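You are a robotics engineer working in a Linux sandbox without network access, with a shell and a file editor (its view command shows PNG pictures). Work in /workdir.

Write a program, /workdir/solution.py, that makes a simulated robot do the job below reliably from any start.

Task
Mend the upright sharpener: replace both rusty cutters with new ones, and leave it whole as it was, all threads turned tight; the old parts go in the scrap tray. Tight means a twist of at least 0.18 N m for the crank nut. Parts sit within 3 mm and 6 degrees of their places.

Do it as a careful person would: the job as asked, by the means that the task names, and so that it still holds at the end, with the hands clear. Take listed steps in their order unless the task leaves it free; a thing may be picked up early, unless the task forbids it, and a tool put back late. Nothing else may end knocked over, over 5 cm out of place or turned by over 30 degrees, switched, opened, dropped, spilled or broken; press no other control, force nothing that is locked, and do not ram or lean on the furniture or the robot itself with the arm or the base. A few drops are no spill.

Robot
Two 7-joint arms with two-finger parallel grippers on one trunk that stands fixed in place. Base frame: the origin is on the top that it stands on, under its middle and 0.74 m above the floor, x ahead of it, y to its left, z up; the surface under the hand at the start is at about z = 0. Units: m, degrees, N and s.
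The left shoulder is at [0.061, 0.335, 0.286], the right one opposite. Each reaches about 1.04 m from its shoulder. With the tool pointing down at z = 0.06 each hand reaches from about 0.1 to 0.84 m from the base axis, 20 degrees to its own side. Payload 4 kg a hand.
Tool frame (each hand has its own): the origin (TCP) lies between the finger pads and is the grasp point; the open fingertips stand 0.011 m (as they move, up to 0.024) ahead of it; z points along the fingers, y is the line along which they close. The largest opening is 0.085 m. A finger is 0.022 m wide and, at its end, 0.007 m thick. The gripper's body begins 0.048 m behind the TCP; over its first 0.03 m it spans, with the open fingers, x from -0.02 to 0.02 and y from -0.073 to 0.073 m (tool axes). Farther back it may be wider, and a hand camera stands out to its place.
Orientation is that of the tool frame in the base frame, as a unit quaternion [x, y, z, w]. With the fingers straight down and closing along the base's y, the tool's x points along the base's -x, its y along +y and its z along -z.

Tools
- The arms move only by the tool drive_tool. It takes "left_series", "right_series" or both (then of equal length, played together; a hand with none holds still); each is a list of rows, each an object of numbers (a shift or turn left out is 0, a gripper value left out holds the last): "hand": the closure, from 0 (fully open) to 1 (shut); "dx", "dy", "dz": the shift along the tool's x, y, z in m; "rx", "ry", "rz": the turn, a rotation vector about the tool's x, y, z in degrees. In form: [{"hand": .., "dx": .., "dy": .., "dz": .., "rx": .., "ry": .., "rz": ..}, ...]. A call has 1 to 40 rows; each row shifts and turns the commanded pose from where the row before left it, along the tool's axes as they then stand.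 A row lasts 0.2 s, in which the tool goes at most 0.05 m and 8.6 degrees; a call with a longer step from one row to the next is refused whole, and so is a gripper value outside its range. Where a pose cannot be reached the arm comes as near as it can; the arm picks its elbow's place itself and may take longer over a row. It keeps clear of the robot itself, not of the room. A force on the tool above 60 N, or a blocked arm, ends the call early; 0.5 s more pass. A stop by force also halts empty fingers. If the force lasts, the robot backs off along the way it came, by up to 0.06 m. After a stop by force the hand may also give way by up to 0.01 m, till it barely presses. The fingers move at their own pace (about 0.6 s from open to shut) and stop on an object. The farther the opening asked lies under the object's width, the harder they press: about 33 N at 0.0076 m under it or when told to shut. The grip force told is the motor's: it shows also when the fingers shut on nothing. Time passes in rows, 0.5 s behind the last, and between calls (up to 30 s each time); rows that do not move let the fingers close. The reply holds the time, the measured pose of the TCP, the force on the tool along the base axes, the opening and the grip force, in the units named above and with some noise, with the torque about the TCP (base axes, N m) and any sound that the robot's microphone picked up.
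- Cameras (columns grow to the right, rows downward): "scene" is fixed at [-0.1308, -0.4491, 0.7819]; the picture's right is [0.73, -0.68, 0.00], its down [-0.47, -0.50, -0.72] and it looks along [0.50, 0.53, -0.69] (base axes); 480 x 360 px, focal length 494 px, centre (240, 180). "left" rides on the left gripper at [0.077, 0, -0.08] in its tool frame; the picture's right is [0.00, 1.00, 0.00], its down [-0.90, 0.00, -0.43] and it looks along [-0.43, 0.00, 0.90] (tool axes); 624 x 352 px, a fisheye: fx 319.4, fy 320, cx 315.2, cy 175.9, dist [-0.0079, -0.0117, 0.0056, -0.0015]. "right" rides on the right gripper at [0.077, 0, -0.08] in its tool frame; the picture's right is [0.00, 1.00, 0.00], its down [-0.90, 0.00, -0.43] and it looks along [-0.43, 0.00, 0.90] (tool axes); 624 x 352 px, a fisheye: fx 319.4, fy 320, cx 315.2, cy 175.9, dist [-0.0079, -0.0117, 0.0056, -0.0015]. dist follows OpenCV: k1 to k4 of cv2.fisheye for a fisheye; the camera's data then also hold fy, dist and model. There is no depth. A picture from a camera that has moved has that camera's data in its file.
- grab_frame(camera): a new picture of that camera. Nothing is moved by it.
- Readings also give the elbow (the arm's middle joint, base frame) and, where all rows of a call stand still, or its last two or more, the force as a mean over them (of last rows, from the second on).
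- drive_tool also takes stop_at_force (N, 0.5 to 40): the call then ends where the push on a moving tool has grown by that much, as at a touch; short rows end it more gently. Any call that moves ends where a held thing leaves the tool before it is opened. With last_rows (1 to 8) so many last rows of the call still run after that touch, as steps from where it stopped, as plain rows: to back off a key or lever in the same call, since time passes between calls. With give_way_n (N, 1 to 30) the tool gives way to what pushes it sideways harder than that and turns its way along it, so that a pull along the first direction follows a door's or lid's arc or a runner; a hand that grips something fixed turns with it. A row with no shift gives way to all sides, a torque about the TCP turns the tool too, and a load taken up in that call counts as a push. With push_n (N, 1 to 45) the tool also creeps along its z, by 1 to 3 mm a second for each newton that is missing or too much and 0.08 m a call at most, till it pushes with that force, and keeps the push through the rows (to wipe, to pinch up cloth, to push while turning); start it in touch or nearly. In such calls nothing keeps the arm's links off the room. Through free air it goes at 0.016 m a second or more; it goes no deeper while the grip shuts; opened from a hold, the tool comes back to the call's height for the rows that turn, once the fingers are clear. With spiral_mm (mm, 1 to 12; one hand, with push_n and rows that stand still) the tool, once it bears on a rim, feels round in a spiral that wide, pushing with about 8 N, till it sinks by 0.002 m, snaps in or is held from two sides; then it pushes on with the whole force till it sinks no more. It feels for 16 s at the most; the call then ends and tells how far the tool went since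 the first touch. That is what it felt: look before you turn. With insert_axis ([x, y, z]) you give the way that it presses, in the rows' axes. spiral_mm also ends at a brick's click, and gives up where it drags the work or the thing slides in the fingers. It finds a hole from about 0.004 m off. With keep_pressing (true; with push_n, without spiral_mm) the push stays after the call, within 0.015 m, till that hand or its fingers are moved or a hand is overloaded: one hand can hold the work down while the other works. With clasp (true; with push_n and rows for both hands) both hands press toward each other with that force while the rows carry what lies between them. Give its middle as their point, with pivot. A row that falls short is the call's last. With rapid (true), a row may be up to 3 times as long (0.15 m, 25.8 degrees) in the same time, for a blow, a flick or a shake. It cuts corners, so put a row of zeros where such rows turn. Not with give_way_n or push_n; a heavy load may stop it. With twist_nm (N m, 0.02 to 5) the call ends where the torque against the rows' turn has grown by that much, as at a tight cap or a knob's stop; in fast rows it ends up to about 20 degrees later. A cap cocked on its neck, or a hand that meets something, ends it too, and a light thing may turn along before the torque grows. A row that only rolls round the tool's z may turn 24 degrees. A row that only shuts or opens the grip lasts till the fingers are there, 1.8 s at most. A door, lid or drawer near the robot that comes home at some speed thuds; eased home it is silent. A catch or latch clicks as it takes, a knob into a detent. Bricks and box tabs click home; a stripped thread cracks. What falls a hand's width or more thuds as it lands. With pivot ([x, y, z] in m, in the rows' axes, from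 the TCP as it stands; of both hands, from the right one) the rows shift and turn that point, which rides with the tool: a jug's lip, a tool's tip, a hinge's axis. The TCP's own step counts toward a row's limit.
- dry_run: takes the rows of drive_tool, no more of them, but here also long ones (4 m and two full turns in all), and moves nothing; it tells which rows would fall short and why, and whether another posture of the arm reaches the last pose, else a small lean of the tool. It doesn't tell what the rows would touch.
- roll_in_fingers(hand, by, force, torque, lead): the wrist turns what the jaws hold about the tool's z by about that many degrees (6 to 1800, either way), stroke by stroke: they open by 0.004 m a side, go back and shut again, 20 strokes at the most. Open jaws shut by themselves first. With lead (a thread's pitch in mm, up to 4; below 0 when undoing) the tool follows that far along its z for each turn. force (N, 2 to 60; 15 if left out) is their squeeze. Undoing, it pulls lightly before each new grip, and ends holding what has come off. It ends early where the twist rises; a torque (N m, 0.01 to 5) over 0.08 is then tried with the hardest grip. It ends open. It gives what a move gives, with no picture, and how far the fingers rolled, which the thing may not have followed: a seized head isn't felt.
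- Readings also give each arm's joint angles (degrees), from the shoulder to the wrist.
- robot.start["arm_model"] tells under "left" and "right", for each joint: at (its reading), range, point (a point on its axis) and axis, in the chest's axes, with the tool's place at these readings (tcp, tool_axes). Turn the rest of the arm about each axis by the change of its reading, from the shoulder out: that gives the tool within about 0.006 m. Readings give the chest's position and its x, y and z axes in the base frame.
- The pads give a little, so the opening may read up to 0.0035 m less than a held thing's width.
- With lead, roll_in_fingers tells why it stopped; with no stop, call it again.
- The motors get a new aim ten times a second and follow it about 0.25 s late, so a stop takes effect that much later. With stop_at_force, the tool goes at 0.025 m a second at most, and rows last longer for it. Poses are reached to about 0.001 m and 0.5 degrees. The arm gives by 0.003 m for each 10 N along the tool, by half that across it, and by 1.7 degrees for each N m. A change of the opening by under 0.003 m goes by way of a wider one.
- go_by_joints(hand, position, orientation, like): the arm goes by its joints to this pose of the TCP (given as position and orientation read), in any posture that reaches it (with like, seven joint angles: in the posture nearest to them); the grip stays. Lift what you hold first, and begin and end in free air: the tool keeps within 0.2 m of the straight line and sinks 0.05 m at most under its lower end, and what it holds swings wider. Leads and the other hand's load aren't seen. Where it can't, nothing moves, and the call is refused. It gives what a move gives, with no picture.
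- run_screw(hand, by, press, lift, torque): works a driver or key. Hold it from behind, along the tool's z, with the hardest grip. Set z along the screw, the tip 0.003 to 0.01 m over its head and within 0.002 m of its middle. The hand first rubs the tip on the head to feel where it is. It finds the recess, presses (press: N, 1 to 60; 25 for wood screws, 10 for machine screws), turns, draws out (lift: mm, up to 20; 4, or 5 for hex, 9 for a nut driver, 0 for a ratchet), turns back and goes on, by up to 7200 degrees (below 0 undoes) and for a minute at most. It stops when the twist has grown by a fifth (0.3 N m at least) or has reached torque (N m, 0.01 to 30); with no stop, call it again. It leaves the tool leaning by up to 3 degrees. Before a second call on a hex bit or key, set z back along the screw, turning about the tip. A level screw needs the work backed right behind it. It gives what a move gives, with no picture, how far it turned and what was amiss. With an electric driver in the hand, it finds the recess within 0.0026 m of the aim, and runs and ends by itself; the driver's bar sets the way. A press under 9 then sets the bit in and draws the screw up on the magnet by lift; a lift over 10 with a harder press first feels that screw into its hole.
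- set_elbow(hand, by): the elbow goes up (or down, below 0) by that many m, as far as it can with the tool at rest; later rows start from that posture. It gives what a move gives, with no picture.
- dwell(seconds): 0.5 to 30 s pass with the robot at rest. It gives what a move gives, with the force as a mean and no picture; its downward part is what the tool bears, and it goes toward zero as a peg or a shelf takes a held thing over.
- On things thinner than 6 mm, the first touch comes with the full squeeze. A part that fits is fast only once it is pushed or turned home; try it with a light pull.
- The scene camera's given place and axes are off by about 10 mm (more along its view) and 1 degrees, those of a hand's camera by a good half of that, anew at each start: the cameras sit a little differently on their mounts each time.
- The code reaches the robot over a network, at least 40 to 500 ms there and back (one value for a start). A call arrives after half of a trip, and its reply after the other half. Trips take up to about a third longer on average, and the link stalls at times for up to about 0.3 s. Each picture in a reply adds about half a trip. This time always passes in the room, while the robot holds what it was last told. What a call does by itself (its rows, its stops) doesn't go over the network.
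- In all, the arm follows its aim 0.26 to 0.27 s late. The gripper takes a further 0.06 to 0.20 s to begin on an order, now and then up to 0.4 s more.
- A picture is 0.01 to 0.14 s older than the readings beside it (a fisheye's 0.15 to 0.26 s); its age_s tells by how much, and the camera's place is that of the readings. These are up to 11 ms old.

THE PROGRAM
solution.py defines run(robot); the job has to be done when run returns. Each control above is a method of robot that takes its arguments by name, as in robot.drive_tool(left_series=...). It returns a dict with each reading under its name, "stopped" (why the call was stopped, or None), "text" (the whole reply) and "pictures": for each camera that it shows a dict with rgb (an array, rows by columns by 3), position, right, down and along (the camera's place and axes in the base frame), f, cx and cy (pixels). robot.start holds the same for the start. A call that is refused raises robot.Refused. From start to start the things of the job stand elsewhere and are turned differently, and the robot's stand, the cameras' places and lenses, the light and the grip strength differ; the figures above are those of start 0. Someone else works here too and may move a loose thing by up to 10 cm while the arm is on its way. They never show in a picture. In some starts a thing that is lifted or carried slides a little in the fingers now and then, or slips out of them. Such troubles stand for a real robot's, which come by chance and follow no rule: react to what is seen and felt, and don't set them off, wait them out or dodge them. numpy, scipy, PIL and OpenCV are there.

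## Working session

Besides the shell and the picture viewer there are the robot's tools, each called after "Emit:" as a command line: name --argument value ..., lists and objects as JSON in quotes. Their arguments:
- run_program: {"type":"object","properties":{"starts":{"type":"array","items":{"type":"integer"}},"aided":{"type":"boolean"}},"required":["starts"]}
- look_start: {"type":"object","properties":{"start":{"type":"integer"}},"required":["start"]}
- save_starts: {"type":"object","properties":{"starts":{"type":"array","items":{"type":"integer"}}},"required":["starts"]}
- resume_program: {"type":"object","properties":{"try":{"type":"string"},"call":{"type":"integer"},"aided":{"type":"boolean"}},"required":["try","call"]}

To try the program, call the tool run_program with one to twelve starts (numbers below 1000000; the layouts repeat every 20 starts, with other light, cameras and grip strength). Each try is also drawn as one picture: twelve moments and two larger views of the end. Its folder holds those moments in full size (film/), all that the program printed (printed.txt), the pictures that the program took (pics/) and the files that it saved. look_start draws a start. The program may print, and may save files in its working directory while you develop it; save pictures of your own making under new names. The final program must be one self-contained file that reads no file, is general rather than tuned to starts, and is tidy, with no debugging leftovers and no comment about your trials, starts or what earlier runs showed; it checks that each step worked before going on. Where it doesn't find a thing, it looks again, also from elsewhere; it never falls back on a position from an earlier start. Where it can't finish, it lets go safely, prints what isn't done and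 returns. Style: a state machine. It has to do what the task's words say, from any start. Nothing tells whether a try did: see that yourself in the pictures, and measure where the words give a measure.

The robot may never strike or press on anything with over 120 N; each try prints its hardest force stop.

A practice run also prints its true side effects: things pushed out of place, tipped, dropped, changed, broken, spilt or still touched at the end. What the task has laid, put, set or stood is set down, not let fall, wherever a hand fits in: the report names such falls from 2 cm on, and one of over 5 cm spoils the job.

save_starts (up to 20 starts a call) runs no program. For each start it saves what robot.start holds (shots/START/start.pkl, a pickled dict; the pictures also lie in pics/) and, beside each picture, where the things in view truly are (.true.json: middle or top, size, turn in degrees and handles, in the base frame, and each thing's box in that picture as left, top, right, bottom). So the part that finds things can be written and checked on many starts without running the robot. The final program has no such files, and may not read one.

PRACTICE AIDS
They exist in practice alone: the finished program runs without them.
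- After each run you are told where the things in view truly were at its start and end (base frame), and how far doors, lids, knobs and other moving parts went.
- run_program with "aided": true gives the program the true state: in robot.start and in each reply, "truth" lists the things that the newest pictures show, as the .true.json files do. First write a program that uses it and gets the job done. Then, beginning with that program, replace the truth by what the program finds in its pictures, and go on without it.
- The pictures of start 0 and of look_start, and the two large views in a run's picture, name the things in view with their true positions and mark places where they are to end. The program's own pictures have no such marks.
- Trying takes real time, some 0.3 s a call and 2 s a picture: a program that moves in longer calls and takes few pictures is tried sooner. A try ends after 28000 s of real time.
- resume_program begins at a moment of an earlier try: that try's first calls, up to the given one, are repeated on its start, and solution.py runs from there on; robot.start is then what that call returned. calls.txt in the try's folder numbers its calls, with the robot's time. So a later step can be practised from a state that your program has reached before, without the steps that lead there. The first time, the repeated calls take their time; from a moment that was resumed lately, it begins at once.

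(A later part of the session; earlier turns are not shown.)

Emit:
run_program --starts '[3,17,8,11,1,5,10,12]' --aided true

```text
start 3: the program ran to its end; ended at 2365 s after 1119 calls; force stops 0; side effects: us nut was dropped, not set down; picture: runs/028_start3/film.png
truly, at the start (base frame, m): new cutter middle [0.306, 0.215, 0.021], turned -146.0 degrees; new cutter middle [0.236, 0.189, 0.021], turned -109.0 degrees; bell housing middle [0.33, -0.07, 0.068], turned -90.0 degrees; crank middle [0.33, -0.097, 0.118], turned -90.0 degrees; crank nut middle [0.33, -0.07, 0.123], turned -90.0 degrees; scrap tray top [0.27, -0.315, 0.004], turned -90.0 degrees; cutter board middle [0.27, 0.1, 0.012], turned -90.0 degrees; leaflet middle [0.606, -0.006, 0.133], turned -90.0 degrees; scrap tray middle [0.27, -0.315, 0.015], turned -90.0 degrees; eraser plug middle [0.389, 0.273, 0.019], turned -90.0 degrees; eraser plug middle [0.347, 0.273, 0.019], turned -90.0 degrees; eraser plug middle [0.305, 0.273, 0.019], turned -90.0 degrees; eraser plug middle [0.263, 0.273, 0.019], turned -90.0 degrees; ferrule middle [0.389, 0.317, 0.017], turned -90.0 degrees; ferrule middle [0.347, 0.317, 0.017], turned -90.0 degrees; tip board middle [0.305, 0.295, 0.006], turned -90.0 degrees
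truly, at the end (base frame, m): new cutter middle [0.306, 0.215, 0.021], turned -146.0 degrees; new cutter middle [0.236, 0.189, 0.021], turned -109.0 degrees; bell housing middle [0.33, -0.07, 0.068], turned -90.0 degrees; crank middle [0.33, -0.098, 0.116], turned -90.0 degrees; crank nut middle [0.33, -0.07, 0.133], turned 45.0 degrees; scrap tray top [0.27, -0.315, 0.004], turned -90.0 degrees; cutter board middle [0.27, 0.107, 0.012], turned -88.0 degrees; leaflet middle [0.606, -0.006, 0.133], turned -90.0 degrees; scrap tray middle [0.27, -0.315, 0.015], turned -90.0 degrees; jumbo pencil middle [0.389, 0.74, 0.077], turned -40.0 degrees; jumbo pencil middle [0.347, 0.74, 0.077], turned -90.0 degrees; leaflet middle [0.589, 0.52, 0.133], turned -90.0 degrees; jumbo pencil middle [0.305, 0.74, 0.077], turned 10.0 degrees; jumbo pencil middle [0.263, 0.74, 0.077], turned -15.0 degrees; jumbo pencil middle [0.221, 0.74, 0.077], turned -65.0 degrees; eraser plug middle [0.347, 0.273, 0.019], turned -90.0 degrees
ok crank nut #42 317s (0.25,-0.03,0.007) r0 0.62  1
ok crank nut #156 444s (0.25,-0.02,0.007) r0 0.62 ['nut slides over the thread and has to be turned over'] 2
ok crank nut #366 146s (0.20,-0.02,0.007) r0 0.64  1
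ok crank nut #440 436s (0.30,0.03,0.007) r0 0.63 ['nut slides over the thread and has to be turned over'] 2
ok crank nut #651 166s (0.17,0.05,0.007) r0 0.63  1
ok crank nut #730 195s (0.24,-0.04,0.007) r0 0.66  1
ok crank nut #832 144s (0.19,0.01,0.007) r0 0.57  1
ok crank nut #906 442s (0.16,-0.04,0.007) r0 0.58 ['nut slides over the thread and has to be turned over'] 2
clock 2365 real 2732

start 17: the program ran to its end; ended at 1644 s after 796 calls; force stops 0; side effects: us nut was dropped, not set down; picture: runs/028_start17/film.png
truly, at the start (base frame, m): new cutter middle [0.266, 0.025, 0.009], turned -74.0 degrees; new cutter middle [0.341, 0.03, 0.021], turned 120.0 degrees; bell housing middle [0.33, -0.17, 0.068], turned -90.0 degrees; crank middle [0.33, -0.197, 0.118], turned -90.0 degrees; crank nut middle [0.33, -0.17, 0.123], turned -90.0 degrees; scrap tray top [0.218, -0.184, 0.004], turned -95.0 degrees; leaflet middle [0.551, -0.298, 0.133], turned -98.0 degrees; eraser plug middle [0.389, 0.173, 0.019], turned -90.0 degrees; eraser plug middle [0.347, 0.173, 0.019], turned -90.0 degrees; ferrule middle [0.389, 0.217, 0.017], turned -90.0 degrees; eraser plug middle [0.305, 0.173, 0.019], turned -90.0 degrees; ferrule middle [0.347, 0.217, 0.017], turned -90.0 degrees; cutter board middle [0.223, 0.004, 0.012], turned -79.0 degrees
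truly, at the end (base frame, m): new cutter middle [0.266, 0.025, 0.009], turned -74.0 degrees; new cutter middle [0.341, 0.03, 0.021], turned 120.0 degrees; bell housing middle [0.33, -0.17, 0.068], turned -90.0 degrees; crank middle [0.33, -0.197, 0.117], turned -90.0 degrees; crank nut middle [0.607, -0.05, 0.008], turned 92.0 degrees; scrap tray top [0.218, -0.184, 0.004], turned -95.0 degrees; leaflet middle [0.551, -0.298, 0.133], turned -98.0 degrees; scrap tray middle [0.218, -0.184, 0.015], turned -95.0 degrees; cutter board middle [0.2, 0.037, 0.012], turned -97.0 degrees; jumbo pencil block middle [0.305, 0.64, 0.016], turned -90.0 degrees; leaflet middle [0.589, 0.42, 0.133], turned -90.0 degrees; eraser plug middle [0.347, 0.173, 0.019], turned -90.0 degrees; eraser plug middle [0.389, 0.173, 0.019], turned -90.0 degrees; eraser plug middle [0.305, 0.173, 0.019], turned -90.0 degrees; eraser plug middle [0.263, 0.173, 0.019], turned -90.0 degrees; eraser plug middle [0.221, 0.173, 0.019], turned -90.0 degrees
ok crank nut #42 309s (0.41,-0.05,0.007) r0 0.79  1
ok crank nut #155 193s (0.41,-0.06,0.007) r0 0.74  1
ok crank nut #255 173s (0.21,-0.05,0.007) r0 0.34  1
ok crank nut #344 285s (0.19,-0.04,0.007) r0 0.77  1
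ok crank nut #480 129s   1
FAILED crank nut #544 472s  ['rank nut was found'] 7
clock 1644 real 2002

start 8: the program ran to its end; ended at 1238 s after 443 calls; force stops 0; side effects: none; picture: runs/028_start8/film.png
truly, at the start (base frame, m): new cutter middle [0.318, 0.096, 0.021], turned -136.0 degrees; new cutter middle [0.34, -0.273, 0.021], turned 105.0 degrees; bell housing middle [0.33, -0.17, 0.068], turned -90.0 degrees; crank middle [0.33, -0.197, 0.118], turned -90.0 degrees; crank nut middle [0.33, -0.17, 0.123], turned -90.0 degrees; scrap tray top [0.27, -0.415, 0.004], turned -90.0 degrees; leaflet middle [0.512, -0.299, 0.133], turned -92.0 degrees; eraser plug middle [0.389, 0.173, 0.019], turned -90.0 degrees; eraser plug middle [0.347, 0.173, 0.019], turned -90.0 degrees; cutter board middle [0.27, 0.0, 0.012], turned -90.0 degrees; ferrule middle [0.389, 0.217, 0.017], turned -90.0 degrees; scrap tray middle [0.27, -0.415, 0.015], turned -90.0 degrees; eraser plug middle [0.305, 0.173, 0.019], turned -90.0 degrees; ferrule middle [0.347, 0.217, 0.017], turned -90.0 degrees
truly, at the end (base frame, m): new cutter middle [0.318, 0.096, 0.021], turned -136.0 degrees; new cutter middle [0.34, -0.273, 0.021], turned 105.0 degrees; bell housing middle [0.33, -0.17, 0.068], turned -90.0 degrees; crank middle [0.236, -0.313, 0.025], turned 47.0 degrees; crank nut middle [0.384, -0.012, 0.008], turned 105.0 degrees; scrap tray top [0.269, -0.419, 0.004], turned -89.0 degrees; scrap tray middle [0.269, -0.419, 0.015], turned -89.0 degrees; jumbo pencil middle [0.389, 0.64, 0.077], turned -40.0 degrees; jumbo pencil middle [0.347, 0.64, 0.077], turned -90.0 degrees; leaflet middle [0.512, -0.299, 0.133], turned -92.0 degrees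; jumbo pencil block middle [0.305, 0.64, 0.016], turned -90.0 degrees; leaflet middle [0.589, 0.42, 0.133], turned -90.0 degrees; cutter board middle [0.27, 0.0, 0.012], turned -90.0 degrees
ok crank #101 122s   1
FAILED crank #155 813s  ['rank was found'] 7
clock 1237 real 1727

start 11: the program ran to its end; ended at 1413 s after 574 calls; force stops 0; side effects: none; picture: runs/028_start11/film.png
truly, at the start (base frame, m): new cutter middle [0.27, 0.119, 0.021], turned -34.0 degrees; new cutter middle [0.346, 0.085, 0.021], turned -71.0 degrees; bell housing middle [0.28, -0.07, 0.068], turned -90.0 degrees; crank middle [0.28, -0.097, 0.118], turned -90.0 degrees; crank nut middle [0.28, -0.07, 0.123], turned -90.0 degrees; scrap tray top [0.22, -0.315, 0.004], turned -90.0 degrees; leaflet middle [0.511, 0.029, 0.133], turned -84.0 degrees; scrap tray middle [0.22, -0.315, 0.015], turned -90.0 degrees; eraser plug middle [0.339, 0.273, 0.019], turned -90.0 degrees
truly, at the end (base frame, m): new cutter middle [0.27, 0.119, 0.021], turned -34.0 degrees; new cutter middle [0.346, 0.085, 0.021], turned -71.0 degrees; bell housing middle [0.28, -0.07, 0.068], turned -90.0 degrees; crank middle [0.19, 0.075, 0.011], turned -61.0 degrees; crank nut middle [0.388, -0.241, 0.016], turned -6.0 degrees; scrap tray top [0.22, -0.315, 0.004], turned -90.0 degrees; scrap tray middle [0.22, -0.315, 0.015], turned -90.0 degrees; leaflet middle [0.539, 0.52, 0.133], turned -90.0 degrees; jumbo pencil middle [0.339, 0.74, 0.077], turned -40.0 degrees; leaflet middle [0.511, 0.029, 0.133], turned -84.0 degrees; jumbo pencil middle [0.297, 0.74, 0.077], turned -90.0 degrees; jumbo pencil middle [0.255, 0.74, 0.077], turned 10.0 degrees; jumbo pencil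 block middle [0.255, 0.74, 0.016], turned -90.0 degrees; ferrule middle [0.339, 0.317, 0.017], turned -90.0 degrees; ferrule middle [0.297, 0.317, 0.017], turned -90.0 degrees; ferrule middle [0.255, 0.317, 0.017], turned -90.0 degrees
ok None #42 301s   1
ok crank #151 179s   1
FAILED crank #232 864s  ['rank was found'] 7
clock 1413 real 2221

start 1: the program ran to its end; ended at 819 s after 432 calls; force stops 0; side effects: none; picture: runs/028_start1/film.png
truly, at the start (base frame, m): new cutter middle [0.352, -0.139, 0.021], turned 73.0 degrees; new cutter middle [0.345, 0.172, 0.009], turned 86.0 degrees; bell housing middle [0.33, -0.02, 0.068], turned -90.0 degrees; crank middle [0.33, -0.047, 0.118], turned -90.0 degrees; crank nut middle [0.33, -0.02, 0.123], turned -90.0 degrees; scrap tray top [0.27, -0.265, 0.004], turned -90.0 degrees; leaflet middle [0.555, -0.055, 0.133], turned -95.0 degrees; scrap tray middle [0.27, -0.265, 0.015], turned -90.0 degrees; cutter board middle [0.393, 0.173, 0.012], turned -80.0 degrees; eraser plug middle [0.347, 0.323, 0.019], turned -90.0 degrees; eraser plug middle [0.389, 0.323, 0.019], turned -90.0 degrees; eraser plug middle [0.305, 0.323, 0.019], turned -90.0 degrees; eraser plug middle [0.263, 0.323, 0.019], turned -90.0 degrees; eraser plug middle [0.221, 0.323, 0.019], turned -90.0 degrees; tip board middle [0.305, 0.345, 0.006], turned -90.0 degrees; ferrule middle [0.347, 0.367, 0.017], turned -90.0 degrees
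truly, at the end (base frame, m): new cutter middle [0.352, -0.139, 0.021], turned 73.0 degrees; new cutter middle [0.345, 0.172, 0.009], turned 86.0 degrees; bell housing middle [-0.014, 0.197, 0.034], turned -112.0 degrees; crank middle [0.253, 0.081, 0.016], turned -89.0 degrees; crank nut middle [0.206, 0.024, 0.008], turned 67.0 degrees; rusty cutter middle [0.33, -0.003, 0.061], turned -90.0 degrees; rusty cutter middle [0.33, -0.038, 0.061], turned -90.0 degrees; scrap tray top [0.27, -0.265, 0.004], turned -90.0 degrees; leaflet middle [0.555, -0.055, 0.133], turned -95.0 degrees; scrap tray middle [0.27, -0.265, 0.015], turned -90.0 degrees; cutter board middle [0.393, 0.173, 0.012], turned -80.0 degrees; leaflet middle [0.589, 0.57, 0.133], turned -90.0 degrees; jumbo pencil middle [0.389, 0.79, 0.077], turned -40.0 degrees; jumbo pencil middle [0.347, 0.79, 0.077], turned -90.0 degrees; jumbo pencil middle [0.305, 0.79, 0.077], turned 10.0 degrees; jumbo pencil middle [0.263, 0.79, 0.077], turned -15.0 degrees
ok bell housing #113 118s   1
FAILED bell housing #180 404s  ['ell housing was found'] 7
clock 819 real 1056

start 5: the program ran to its end; ended at 1364 s after 668 calls; force stops 0; side effects: none; picture: runs/028_start5/film.png
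truly, at the start (base frame, m): new cutter middle [0.178, 0.077, 0.021], turned 135.0 degrees; new cutter middle [0.323, 0.163, 0.021], turned -49.0 degrees; bell housing middle [0.28, 0.03, 0.068], turned -90.0 degrees; crank middle [0.28, 0.003, 0.118], turned -90.0 degrees; crank nut middle [0.28, 0.03, 0.123], turned -90.0 degrees; scrap tray top [0.22, -0.215, 0.004], turned -90.0 degrees; leaflet middle [0.544, 0.087, 0.133], turned -83.0 degrees; scrap tray middle [0.22, -0.215, 0.015], turned -90.0 degrees; cutter board middle [0.22, 0.2, 0.012], turned -90.0 degrees
truly, at the end (base frame, m): new cutter middle [0.178, 0.077, 0.021], turned 135.0 degrees; new cutter middle [0.323, 0.163, 0.021], turned -49.0 degrees; bell housing middle [0.428, 0.059, 0.033], turned -173.0 degrees; crank middle [0.121, 0.117, 0.016], turned -91.0 degrees; crank nut middle [0.374, -0.119, 0.008], turned 75.0 degrees; rusty cutter middle [0.28, 0.047, 0.061], turned -90.0 degrees; rusty cutter middle [0.28, 0.012, 0.061], turned -90.0 degrees; scrap tray top [0.22, -0.215, 0.004], turned -90.0 degrees; leaflet middle [0.544, 0.087, 0.133], turned -83.0 degrees; scrap tray middle [0.22, -0.215, 0.015], turned -90.0 degrees; cutter board middle [0.22, 0.2, 0.012], turned -90.0 degrees; leaflet middle [0.539, 0.62, 0.133], turned -90.0 degrees; ferrule middle [0.339, 0.417, 0.017], turned -90.0 degrees; jumbo pencil middle [0.339, 0.84, 0.077], turned -40.0 degrees; ferrule middle [0.297, 0.417, 0.017], turned -90.0 degrees; jumbo pencil middle [0.297, 0.84, 0.077], turned -90.0 degrees
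ok bell housing #111 194s (0.28,0.03,0.068) r0 1.00  1
ok bell housing #204 149s (0.40,-0.23,0.034) r0 0.62  1
ok bell housing #291 196s (0.36,0.07,0.033) r1 0.47  1
FAILED bell housing #388 529s  ['ell housing was found'] 7
clock 1364 real 1868

start 10: the program ran to its end; ended at 2209 s after 1037 calls; force stops 0; side effects: us cutter was dropped, not set down; us cutter was dropped, not set down; picture: runs/028_start10/film.png
truly, at the start (base frame, m): new cutter middle [0.384, 0.143, 0.021], turned -11.0 degrees; new cutter middle [0.422, 0.026, 0.021], turned -13.0 degrees; bell housing middle [0.33, 0.08, 0.068], turned -90.0 degrees; crank middle [0.33, 0.053, 0.118], turned -90.0 degrees; crank nut middle [0.33, 0.08, 0.123], turned -90.0 degrees; scrap tray top [0.27, -0.165, 0.004], turned -90.0 degrees; cutter board middle [0.27, 0.25, 0.012], turned -90.0 degrees; eraser plug middle [0.389, 0.423, 0.019], turned -90.0 degrees; eraser plug middle [0.347, 0.423, 0.019], turned -90.0 degrees; eraser plug middle [0.305, 0.423, 0.019], turned -90.0 degrees; eraser plug middle [0.263, 0.423, 0.019], turned -90.0 degrees; ferrule middle [0.389, 0.467, 0.017], turned -90.0 degrees; ferrule middle [0.347, 0.467, 0.017], turned -90.0 degrees; tip board middle [0.305, 0.445, 0.006], turned -90.0 degrees; ferrule middle [0.305, 0.467, 0.017], turned -90.0 degrees; eraser plug middle [0.221, 0.423, 0.019], turned -90.0 degrees
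truly, at the end (base frame, m): new cutter middle [0.396, -0.169, 0.021], turned 172.0 degrees; new cutter middle [0.448, 0.005, 0.009], turned -120.0 degrees; bell housing middle [0.397, -0.06, 0.034], turned -90.0 degrees; crank middle [0.18, 0.118, 0.016], turned -90.0 degrees; crank nut middle [0.199, 0.037, 0.008], turned 76.0 degrees; rusty cutter middle [0.291, -0.218, 0.025], turned 180.0 degrees; rusty cutter middle [0.296, -0.127, 0.013], turned 134.0 degrees; scrap tray top [0.27, -0.173, 0.004], turned -93.0 degrees; scrap tray middle [0.27, -0.173, 0.015], turned -93.0 degrees; leaflet middle [0.588, -0.021, 0.133], turned -91.0 degrees; leaflet middle [0.589, 0.67, 0.133], turned -90.0 degrees; ferrule middle [0.389, 0.467, 0.017], turned -90.0 degrees; ferrule middle [0.347, 0.467, 0.017], turned -90.0 degrees; ferrule middle [0.305, 0.467, 0.017], turned -90.0 degrees; eraser plug middle [0.389, 0.423, 0.019], turned -90.0 degrees; eraser plug middle [0.347, 0.423, 0.019], turned -90.0 degrees
ok rusty cutter #139 205s (0.30,-0.04,0.008) r1 0.78  1
ok new cutter #242 155s (0.38,0.14,0.021) r0 0.60 (0.43,0.02,0.008) r1 0.61  1
ok new cutter #329 124s (0.43,0.02,0.008) r1 0.49 (0.24,0.02,0.008) r1 0.65  1
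ok new cutter #394 293s (0.43,0.02,0.008) r1 0.48 (0.32,-0.06,0.008) r1 0.59  1
ok new cutter #526 147s (0.43,0.02,0.008) r1 0.55 (0.35,-0.01,0.008) r1 0.56  1
ok new cutter #593 274s (0.43,0.02,0.008) r1 0.56 (0.33,-0.00,0.008) r1 0.69  1
ok new cutter #718 134s (0.43,0.02,0.008) r1 0.55 (0.35,0.01,0.021) r0 0.66  1
ok new cutter #785 364s (0.44,0.01,0.008) r1 0.45 (0.40,0.02,0.008) r1 0.52 ['new cutter does not keep still'] 2
ok new cutter #975 136s (0.44,0.01,0.008) r1 0.35  1
clock 2208 real 2634

start 12: the program ran to its end; ended at 2034 s after 1017 calls; force stops 0; side effects: us cutter was dropped, not set down; us worn was dropped, not set down; us cutter was dropped, not set down; picture: runs/028_start12/film.png
truly, at the start (base frame, m): new cutter middle [0.325, 0.099, 0.021], turned 21.0 degrees; new cutter middle [0.332, 0.145, 0.021], turned -29.0 degrees; bell housing middle [0.33, 0.03, 0.068], turned -90.0 degrees; crank middle [0.33, 0.003, 0.118], turned -90.0 degrees; crank nut middle [0.33, 0.03, 0.123], turned -90.0 degrees; scrap tray top [0.27, -0.215, 0.004], turned -90.0 degrees; leaflet middle [0.498, 0.06, 0.133], turned -92.0 degrees; scrap tray middle [0.27, -0.215, 0.015], turned -90.0 degrees; cutter board middle [0.27, 0.2, 0.012], turned -90.0 degrees
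truly, at the end (base frame, m): new cutter middle [0.461, -0.171, 0.009], turned -161.0 degrees; new cutter middle [0.366, -0.124, 0.021], turned 86.0 degrees; bell housing middle [0.119, 0.144, 0.034], turned -89.0 degrees; crank middle [0.203, -0.053, 0.016], turned -91.0 degrees; crank nut middle [0.205, 0.072, 0.008], turned 76.0 degrees; rusty cutter middle [0.292, -0.265, 0.025], turned 178.0 degrees; rusty cutter middle [0.28, -0.201, 0.025], turned 98.0 degrees; scrap tray top [0.27, -0.226, 0.004], turned -95.0 degrees; scrap tray middle [0.27, -0.226, 0.015], turned -95.0 degrees; leaflet middle [0.499, 0.066, 0.133], turned -91.0 degrees; leaflet middle [0.589, 0.62, 0.133], turned -90.0 degrees; ferrule middle [0.389, 0.417, 0.017], turned -90.0 degrees; ferrule middle [0.347, 0.417, 0.017], turned -90.0 degrees; jumbo pencil middle [0.389, 0.84, 0.077], turned -40.0 degrees; jumbo pencil middle [0.347, 0.84, 0.077], turned -90.0 degrees; ferrule middle [0.305, 0.417, 0.017], turned -90.0 degrees
ok rusty cutter #138 195s (0.32,-0.08,0.021) r0 0.77  1
ok new cutter #241 146s (0.32,0.10,0.021) r0 0.50 (0.33,-0.11,0.008) r1 0.60  1
ok new cutter #330 164s (0.36,-0.09,0.008) r1 0.62 (0.31,-0.11,0.008) r1 0.60  1
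ok new cutter #412 264s (0.31,-0.11,0.008) r1 0.51 (0.28,-0.08,0.008) r1 0.56  1
ok new cutter #539 204s (0.31,-0.11,0.008) r1 0.46 ['hand did not get through (out of reach)'] 2
ok new cutter #649 166s (0.31,-0.11,0.008) r1 0.57 (0.34,-0.06,0.021) r0 0.69  1
ok new cutter #737 119s (0.31,-0.11,0.008) r1 0.58 (0.34,-0.08,0.008) r1 0.62  1
ok new cutter #804 258s (0.31,-0.11,0.008) r1 0.44 (0.46,-0.17,0.008) r1 0.35  1
ok new cutter #935 165s (0.37,-0.12,0.021) r0 0.65 (0.46,-0.17,0.012) r1 0.33  1
clock 2034 real 2622
```

```bash
cd /workdir/dev && cat build.sh && ./build.sh final && wc -l /workdir/solution.py && ls /workdir /workdir/dev /tmp/*.py && cat p0_head.py p1_arm.py
```

```text
#!/bin/bash
# build.sh final | dev "DEV dict"
cd /workdir/dev
python3 - "$@" <<'P'
import sys
parts=['p0_head.py','p1_arm.py','p2_picture.py','p3_shapes.py','p4_bench.py','p5_hand.py','p6_job.py']
s='\n\n\n'.join(open(p).read().strip('\n') for p in parts)+'\n'
if sys.argv[1]!='final': s+='\nDEV=%s\n'%(sys.argv[2] if len(sys.argv)>2 else '{}')+open('hooks.py').read()+(open(sys.argv[3]).read() if len(sys.argv)>3 else '')
open('/workdir/solution.py','w').write(s); compile(s,'s','exec'); print(len(s.split('\n')),'lines')
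P
1647 lines
1646 /workdir/solution.py
/tmp/cal.py
/tmp/cal2.py
/tmp/e1.py
/tmp/p.py
/tmp/t.py
/tmp/t1.py
/tmp/t10.py
/tmp/t11.py
/tmp/t12.py
/tmp/t13.py
/tmp/t14.py
/tmp/t15.py
/tmp/t16.py
/tmp/t17.py
/tmp/t18.py
/tmp/t19.py
/tmp/t2.py
/tmp/t20.py
/tmp/t21.py
/tmp/t22.py
/tmp/t23.py
/tmp/t3.py
/tmp/t4.py
/tmp/t5.py
/tmp/t6.py
/tmp/t7.py
/tmp/t8.py
/tmp/t9.py
/tmp/v.py

/workdir:
dev
pics
runs
shots
solution.py
start0

/workdir/dev:
base.py
build.sh
c1.py
c2.py
c3.py
drops.py
e1.py
e2.py
e3.py
e4.py
e5.py
e6.py
e7.py
e8.py
ed.py
ev.sh
hooks.py
hooks0.py
kin.py
layouts.py
lg.sh
lib.py
mont.py
mounts.pkl
old
old_p1.py
old_p3.py
old_p4.py
oor.py
p0_head.py
p1_arm.py
p2_picture.py
p3_shapes.py
p4_bench.py
p5_hand.py
p6_job.py
tests
tr.py
x1.py
x2.py
x3.py
"""Mend the upright sharpener: take it apart, swap its two cutters, and put it together again.

The right hand does the work and its camera all the looking; the left arm only keeps out of the way.
Lengths are in metres and angles in degrees, in the base frame, unless a name says otherwise.
"""
import copy
import itertools
import math
from dataclasses import dataclass, replace
from enum import Enum
from functools import cached_property, partial

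import cv2
import numpy as np
from scipy.optimize import least_squares
from scipy.spatial.transform import Rotation
# ---------------------------------------------------------------- geometry

UP = np.array([0.0, 0.0, 1.0])
TOOL_DOWN = np.diag([-1.0, 1.0, -1.0])


def turn(axis, degrees):
    return Rotation.from_euler(axis, degrees, degrees=True).as_matrix()


def tool_axes(yaw, pitch=0.0):
    """Fingers down, the camera behind the heading `yaw`; `pitch` leans the wrist toward that heading."""
    return turn("z", yaw) @ TOOL_DOWN @ turn("y", pitch)


def yaw_and_pitch(axes):
    return bearing(axes[:, 1]) - 90, math.degrees(math.asin(axes[2, 0]))


def heading(yaw):
    return np.array([math.cos(math.radians(yaw)), math.sin(math.radians(yaw)), 0.0])


def bearing(v):
    return math.degrees(math.atan2(v[1], v[0]))


def wrap(angle, period=360.0):
    return (angle + period / 2) % period - period / 2


def unit(v):
    return v / (np.linalg.norm(v, axis=-1, keepdims=True) + 1e-12)


def at_height(p, z):
    return np.array([p[0], p[1], z], float)


def flat_distance(a, b):
    return float(np.hypot(a[0] - b[0], a[1] - b[1]))


@dataclass
class Pose:
    position: np.ndarray
    yaw: float
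    pitch: float = 0.0

    @property
    def axes(self):
        return tool_axes(self.yaw, self.pitch)

    def raised(self, by):
        return replace(self, position=self.position + by * UP)

    def lifted_to(self, z):
        return replace(self, position=at_height(self.position, z))

    def toward(self, goal, step, swing):
        """Even steps from here to the goal, none longer than `step` metres and `swing` degrees."""
        first, last = (np.r_[pose.position, pose.yaw, pose.pitch] for pose in (self, goal))
        count = max(np.linalg.norm((last - first)[:3]) / step, np.hypot(*(last - first)[3:]) / swing)
        return [Pose(row[:3], *row[3:]) for row in np.linspace(first, last, max(1, math.ceil(count - 1e-6)) + 1)[1:]]


class Trouble(Exception):
    """A step did not work out. `redo` is the state to go on with, if it is not the one that failed."""

    def __init__(self, text, redo=None):
        super().__init__(text)
        self.redo = redo


# ---------------------------------------------------------------- the arm

MAX_OPENING = 0.0855
UPPER_ARM, FOREARM, WRIST_TO_TCP, LINK_RADIUS = 0.421, 0.314, 0.310, 0.055
EASY_REACH = 0.40
GIVE = np.array([0.00015, 0.00015, 0.0003])     # metres for each newton


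def closure(opening):
    return float(np.clip(1 - opening / MAX_OPENING, 0, 1))


class Arm:
    """One arm. Rows start from the commanded pose, so it keeps an estimate of that: `aim`."""

    def __init__(self, robot, side):
        self.robot, self.side, self.reply = robot, side, robot.start
        self.shoulder = np.array(robot.start["chest position"]) + robot.start["arm_model"][side]["point"][1]
        self.adopt_reading()

    def reading(self, name):
        return self.reply[f"{self.side}_{name}"]

    @property
    def position(self):
        return np.array(self.reading("position"), float)

    @property
    def axes(self):
        return Rotation.from_quat(self.reading("orientation")).as_matrix()

    @property
    def force(self):
        return np.array(self.reading("contact_force"), float)

    @property
    def opening(self):
        return self.reading("grip_width")

    def adopt_reading(self):
        pose = Pose(self.position - GIVE * self.force, *yaw_and_pitch(self.axes))
        self.aim, self.aim_axes, self.doubt = self.wound(pose), self.axes, 0.002 ** 2

    def wrist_bearing(self, pose):
        return bearing(pose.position - WRIST_TO_TCP * pose.axes[:, 2] - self.shoulder)

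    def wound(self, pose):
        """The same pose, its yaw changed by whole turns to the one that the last joint can hold."""
        middle = self.wrist_bearing(pose) - 180
        return replace(pose, yaw=middle + wrap(pose.yaw - middle))

    def at_ease(self, pose):
        """A nearby upright pose from which the tool can turn to any yaw."""
        return Pose(at_height(self.shoulder + EASY_REACH * heading(self.wrist_bearing(pose)), pose.position[2]), pose.yaw)

    def posture(self, positions, axes):
        """Elbow and wrist, from the shoulder. The elbow stands high, but sinks to the side of a steep lean."""
        wrist = positions - WRIST_TO_TCP * axes[:, 2] - self.shoulder
        span = np.linalg.norm(wrist, axis=-1, keepdims=True)
        along = (UPPER_ARM ** 2 - FOREARM ** 2 + span ** 2) / (2 * span)
        outward = unit(UP - wrist[..., 2:] * wrist / span ** 2)
        if yaw_and_pitch(axes)[1] > 45:
            outward = np.cross(outward, unit(wrist))
            outward *= -np.sign(outward @ axes[:, 2:])
        return along * unit(wrist) + np.sqrt(np.maximum(UPPER_ARM ** 2 - along ** 2, 0)) * outward, wrist

    def strain(self, positions, axes):
        """How awkward these poses are: 0 at ease, 1 close to a joint's limit."""
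        elbow, wrist = self.posture(positions, axes)
        span = np.linalg.norm(wrist, axis=-1)
        x, y, z = np.moveaxis(unit(wrist - elbow) @ axes, -1, 0)
        measures = ((span, 0.62, 0.71), (span, 0.33, 0.265), ((elbow[..., :2] * unit(wrist[..., :2])).sum(axis=-1), 0.08, 0.01),
                    (np.degrees(np.arccos(z)), 90, 110), (np.degrees(np.abs(np.arctan2(y, x))), 100, 150))
        return np.max([np.maximum((value - easy) / (limit - easy), 0) for value, easy, limit in measures], axis=0)

    def links(self, positions, axes):
        """Points along the upper arm and the forearm, for each position."""
        elbow, wrist = self.posture(positions, axes)
        return self.shoulder + np.hstack([np.linspace(elbow / 2, elbow, 5, axis=1), np.linspace(elbow, wrist, 7, axis=1)])

    def drive(self, rows, **options):
        """Returns why the rows were cut short, or None."""
        self.reply = self.robot.drive_tool(**{f"{self.side}_series": rows}, **options)
        return self.reply["stopped"]

    def rows_through(self, waypoints, step, swing):
        rows, last, axes = [], self.aim, self.aim_axes
        for goal in waypoints:
            for pose in last.toward(goal, step, swing):
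                shift = axes.T @ (pose.position - last.position)
                twist = Rotation.from_matrix(axes.T @ pose.axes).as_rotvec(degrees=True)
                pieces = max(1, math.ceil(np.linalg.norm(twist) / 8.55))
                rows += [dict(zip(("dx", "dy", "dz", "rx", "ry", "rz"), map(float, np.r_[shift, twist] / pieces)))] * pieces
                last, axes = pose, pose.axes
        return rows

    def move(self, *waypoints, opening=None, step=0.04, swing=8.0, **options):
        """Go through the poses. Returns why it was stopped, or None on arrival."""
        rows = self.rows_through(waypoints, step, swing)
        if opening is not None:
            rows[0] = dict(rows[0], hand=closure(opening))
        stopped = None
        while rows and not stopped:
            stopped, rows = self.drive(rows[:40], **options), rows[40:]
        return self.arrive(waypoints[-1], stopped, 0.0006 if step <= 0.005 or "stop_at_force" in options else 0.003)

    def arrive(self, goal, stopped, scatter):
        """Weigh the reading, which scatters that much, against the pose that was asked for."""
        miss = self.position - GIVE * self.force - goal.position
        skew = Rotation.from_matrix(goal.axes.T @ self.axes).as_rotvec()
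        if stopped or np.linalg.norm(miss) > 0.008 or np.linalg.norm(skew) > 0.06:
            self.adopt_reading()
            return stopped or "out of reach"
        gain = self.doubt / (self.doubt + scatter ** 2)
        self.aim = replace(goal, position=goal.position + gain * miss)
        self.aim_axes = goal.axes @ Rotation.from_rotvec(gain * skew).as_matrix()
        self.doubt = (1 - gain) * self.doubt + 0.0002 ** 2
        return None

    def roll(self, degrees, rise=0.0, swing=8.0, **options):
        """Turn the upright tool anticlockwise, seen from above, while it rises. Faster rows would fling the elbow."""
        count = max(1, math.ceil(abs(degrees) / swing))
        stopped = self.drive([{"rz": -degrees / count, "dz": -rise / count}] * count, **options)
        return self.arrive(replace(self.aim.raised(rise), yaw=self.aim.yaw + degrees), stopped, 0.003)

    def go_by_joints(self, pose, like):
        self.reply = self.robot.go_by_joints(hand=self.side, position=list(map(float, pose.position)), like=like,
                                             orientation=list(map(float, Rotation.from_matrix(pose.axes).as_quat())))
        self.adopt_reading()

    def set_opening(self, opening):
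        self.drive([{"hand": closure(opening)}])
        return self.opening
```

```bash
cd /workdir/dev && cat p2_picture.py p3_shapes.py
```

```text
# ---------------------------------------------------------------- pictures

HIDDEN, TABLE, GREY, BLACK, RED, BROWN, YELLOW, OTHER = range(8)


def disc(radius):
    return cv2.getStructuringElement(cv2.MORPH_ELLIPSE, (2 * radius + 1, 2 * radius + 1))


def blur(image, sigma):
    return cv2.GaussianBlur(image, (0, 0), sigma)


def gradient(image, sigma):
    """The image gradient as complex numbers."""
    smooth = blur(image, sigma)
    return (cv2.Sobel(smooth, cv2.CV_32F, 1, 0) + 1j * cv2.Sobel(smooth, cv2.CV_32F, 0, 1)) / 8


def blobs(mask):
    """Each connected region of the mask, as a mask, the largest first."""
    _, index, stats, _ = cv2.connectedComponentsWithStats(mask.astype(np.uint8), connectivity=4)
    for i in np.argsort(-stats[1:, cv2.CC_STAT_AREA]) + 1:
        yield index == i


class Picture:
    """A fisheye picture of the hand camera, with each pixel's material and its edges.

    `mount` is shared by all pictures and corrects the camera's stated pose: a shift, then a
    rotation vector, both in the camera's axes.
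    """

    def __init__(self, shot, opening, mount):
        self.shot, self.mount = shot, mount
        self.stated_axes = Rotation.from_matrix(np.array([shot["right"], shot["down"], shot["along"]]).T).as_matrix()
        self.rgb = np.asarray(shot["rgb"], np.float32)
        self.shade = np.log(self.rgb + 12)
        self.visible = self.clear_of_fingers(opening)
        self.material = self.sort_materials()
        self.edge_maps = {}

    @property
    def position(self):
        return self.shot["position"] + self.stated_axes @ self.mount[:3]

    @property
    def axes(self):
        return self.stated_axes @ Rotation.from_rotvec(self.mount[3:]).as_matrix()

    def project(self, points):
        """Pixels of base-frame points, as column + 1j * row."""
        x, y, z = np.moveaxis((points - self.position) @ self.axes, -1, 0)
        radius = np.hypot(x, y) + 1e-9
        angle = np.arctan2(radius, z)
        scale = angle * np.polyval([*self.shot["dist"][::-1], 1.0], np.minimum(angle, 1.3) ** 2) / radius
        return self.shot["cx"] + self.shot["f"] * x * scale + 1j * (self.shot["cy"] + self.shot["fy"] * y * scale)

    def sample(self, image, pixels):
        """The nearest values of an image; zero outside it."""
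        column, row = np.rint(pixels.real).astype(int), np.rint(pixels.imag).astype(int)
        height, width = image.shape
        inside = (column >= 0) & (column < width) & (row >= 0) & (row < height)
        return image[np.clip(row, 0, height - 1), np.clip(column, 0, width - 1)] * inside

    def interpolate(self, image, pixels):
        return cv2.remap(image, pixels.real.astype(np.float32), pixels.imag.astype(np.float32), cv2.INTER_LINEAR)

    def edges_at(self, pixels, sigma):
        """Edge strength up to about 1, whatever the contrast; its phase is twice the edge's normal."""
        sigma = max(0.8, round(sigma * 2) / 2)
        if sigma not in self.edge_maps:
            slope = gradient(self.shade, sigma) * sigma
            around = blur((np.abs(slope) ** 2).mean(axis=2), 2.5 * sigma)
            field = (slope ** 2).mean(axis=2) / (2.5 * around + 0.02 ** 2)
            self.edge_maps[sigma] = np.dstack([field.real, field.imag]).astype(np.float32)
        return self.interpolate(self.edge_maps[sigma], pixels) @ np.array([1, 1j], np.complex64)

    @cached_property
    def steel(self):
        """Near 1 on grey surfaces with a fine pattern, such as a new cutter's teeth."""
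        grey = self.shade.mean(axis=2)
        pattern = np.minimum(np.abs(blur(grey, 0.6) - blur(grey, 1.3)) / 0.03, 1)
        coloured = cv2.dilate(((self.material > BLACK) | ~self.visible).astype(np.uint8), disc(2))
        return blur(pattern * (1 - coloured), 1.2)

    @cached_property
    def redness(self):
        red, green, _ = cv2.split(blur(self.rgb, 0.7))
        return (red - green) / (red + green + 30)

    def material_at(self, points):
        return self.sample(self.material, self.project(points))

    def masked(self, solids):
        """The same picture, with all that these convex solids cover counted as hidden."""
        covered = np.zeros(self.visible.shape, np.uint8)
        for pixels in map(self.project, solids):
            cv2.fillConvexPoly(covered, cv2.convexHull(np.int32(np.c_[pixels.real, pixels.imag])), 1)
        picture = copy.copy(self)
        picture.visible = self.visible & (covered == 0)
        picture.material = self.material * picture.visible
        return picture

    def clear_of_fingers(self, opening):
        row, column = np.indices(self.rgb.shape[:2])
        side = np.abs(column - self.shot["cx"])
        pad = opening * 1250
        fingers = (row > 203 + pad * 0.12) & (side > pad - 20 - 0.1 * (row - 203)) & (side < pad + 45 + 0.4 * (row - 203))
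        links = (row > 262 + 0.4 * np.maximum(side - pad - 105, 0)) & (side > pad - 20)
        return ~(fingers | links | (row > 330) | (np.hypot(side, row - self.shot["cy"]) > 330))

    def sort_materials(self):
        colour = blur(self.rgb, 0.8) + 4
        grey = self.shade.mean(axis=2)
        slope = gradient(grey, 0.9)
        rough = blur(np.abs(slope - gradient(grey, 2.0)), 1.0)
        smooth = self.visible & (rough < 0.008) & (np.abs(slope) < 0.03)
        dull = (colour.min(axis=2) > 0.6 * colour.max(axis=2)) & (colour.max(axis=2) > 50)
        widest = next(blobs(cv2.erode((smooth & dull).astype(np.uint8), disc(3))), self.visible)
        colour /= np.median(colour[widest], axis=0)
        hue, saturation, value = cv2.split(cv2.cvtColor(colour, cv2.COLOR_RGB2HSV))
        material = np.full(hue.shape, OTHER, np.uint8)
        material[saturation < 0.24] = GREY
        material[(saturation >= 0.24) & ((hue < 13) | (hue > 340))] = RED
        material[(saturation >= 0.24) & (hue >= 13) & (hue < 36)] = BROWN
        material[(saturation >= 0.24) & (hue >= 36) & (hue < 70)] = YELLOW
        material[(saturation < 0.4) & (value < 0.5)] = BLACK
        plain = smooth & (saturation < 0.14) & (value > 0.4) & (value < 1.5)
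        for region in blobs(cv2.morphologyEx(plain.astype(np.uint8), cv2.MORPH_OPEN, disc(2))):
            if region.sum() < 500:
                break
            if np.median(value[region]) < 1.15:
                material[region] = TABLE
        return material * self.visible
# ---------------------------------------------------------------- shapes, and finding them by their edges

CIRCLE = np.exp(2j * np.pi * np.arange(24) / 24)


def lift(xy, z):
    return np.stack(np.broadcast_arrays(xy.real, xy.imag, z), axis=-1)


class Prism:
    """A convex upright prism, in millimetres. With no height it is just a line on a surface."""

    def __init__(self, corners, low, high, weight=1.0, materials=()):
        self.corners, self.low, self.high = np.array(corners) / 1000, low / 1000, high / 1000
        self.weight, self.materials = weight, materials
        self.outward = -1j * np.exp(1j * np.angle(np.roll(self.corners, -1) - self.corners))
        self.normals = np.vstack([lift(self.outward, 0), UP, -UP])
        self.limits = np.r_[(self.corners * self.outward.conj()).real, self.high, -self.low]
        self.vertices = np.vstack([lift(self.corners, self.low), lift(self.corners, self.high)])

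    def edges(self, eye):
        """Both ends of the rims' segments and of the silhouette's sides."""
        here, after = self.corners, np.roll(self.corners, -1)
        facing = ((complex(*eye[:2]) - here) * self.outward.conj()).real > 0
        grazed = here[facing != np.roll(facing, 1)]
        return (np.vstack([lift(here, self.low), lift(here, self.high), lift(grazed, self.low)]),
                np.vstack([lift(after, self.low), lift(after, self.high), lift(grazed, self.high)]))

    def hides(self, points, eye):
        room = self.limits - 0.0003 - points @ self.normals.T
        rate = (eye - points) @ self.normals.T + 1e-12
        enter = np.where(rate < 0, room / rate, 0).max(axis=1)
        leave = np.where(rate > 0, room / rate, 1).min(axis=1)
        return enter < leave


def cylinder(radius, low, high, at=0, **looks):
    return Prism(at + radius * CIRCLE, low, high, **looks)


def box(length, width, low, high, at=0):
    corners = np.array([complex(x * length, y * width) for x, y in ((1, 1), (-1, 1), (-1, -1), (1, -1))])
    return Prism(at + corners / 2, low, high)


def outline(shape, eye, count=160):
    """Points spread over the edges that the eye sees, with their tangents."""
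    edges = [prism.edges(eye) for prism in shape]
    starts, ends = (np.vstack(part) for part in zip(*edges))
    weights = np.concatenate([np.full(len(e[0]), prism.weight) for e, prism in zip(edges, shape)])
    run = np.r_[0, np.cumsum(np.linalg.norm(ends - starts, axis=1) * weights)]
    along = (np.arange(count) + 0.5) / count * run[-1]
    i = np.searchsorted(run, along) - 1
    points = starts[i] + ((along - run[i]) / (run[i + 1] - run[i]))[:, None] * (ends - starts)[i]
    seen = ~np.any([prism.hides(points, eye) for prism in shape], axis=0)
    return points[seen], unit(ends - starts)[i][seen]


def edge_agreement(shape, pictures, origin, axes, shifts, softness):
    """How well the pictures' edges bear out the shape at each shift from the origin: 0 to about 1."""
    total, weight = np.zeros(len(shifts)), 1e-9
    for picture in pictures:
        points, tangents = outline(shape, axes.T @ (picture.position - origin))
        points = origin + points @ axes.T
        pixels = picture.project(points)
        direction = picture.project(points + 0.001 * tangents @ axes.T) - pixels
        slide = np.array([picture.project(points + 0.001 * axis) - pixels for axis in np.eye(3)]) * 1000
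        keep = picture.sample(picture.visible, pixels)
        if keep.sum() < 0.3 * len(keep) or not keep.any():
            continue
        scale = picture.shot["f"] / np.linalg.norm(points.mean(axis=0) - picture.position)
        found = picture.edges_at(pixels[keep] + shifts @ slide[:, keep], softness * scale)
        length = np.abs(direction[keep]) + 1e-9
        total -= (found @ (direction[keep].conj() ** 2 / length)).real
        weight += length.sum()
    return total / weight


def shifts_within(reach, step, rise):
    ticks = np.arange(-round(reach / step), round(reach / step) + 1) * step
    grid = (ticks[:, None] + 1j * ticks).ravel()
    return lift(grid[np.abs(grid) <= reach + step, None], five_steps(rise)).reshape(-1, 3)


def five_steps(limit):
    return np.unique(np.linspace(-limit, limit, 5))


def match(agreement, origin, axes, reach, softness, swing=0.0, rise=0.0, tilt=0.0):
    """Slide, turn, raise and tilt a pose by so much till `agreement` is highest. Returns (that value, origin, axes)."""
    coarse = max(softness, reach / 25, rise / 4)
    for span, step, share in ((reach, coarse, 1), (2 * coarse, coarse / 2, 1 / 4), (coarse / 2, 0.00015, 1 / 12)):
        shifts = shifts_within(span, step, share * rise)
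        for axis, limit in [("z", swing)] + [("x", tilt), ("y", tilt)] * bool(tilt):
            tried = [turn(axis, angle) @ axes for angle in five_steps(share * limit)]
            scores = np.array([agreement(origin, pose, shifts, max(softness, step)) for pose in tried])
            i, k = np.unravel_index(scores.argmax(), scores.shape)
            origin, axes = origin + shifts[k], tried[i]
    return scores[i, k], origin, axes
```

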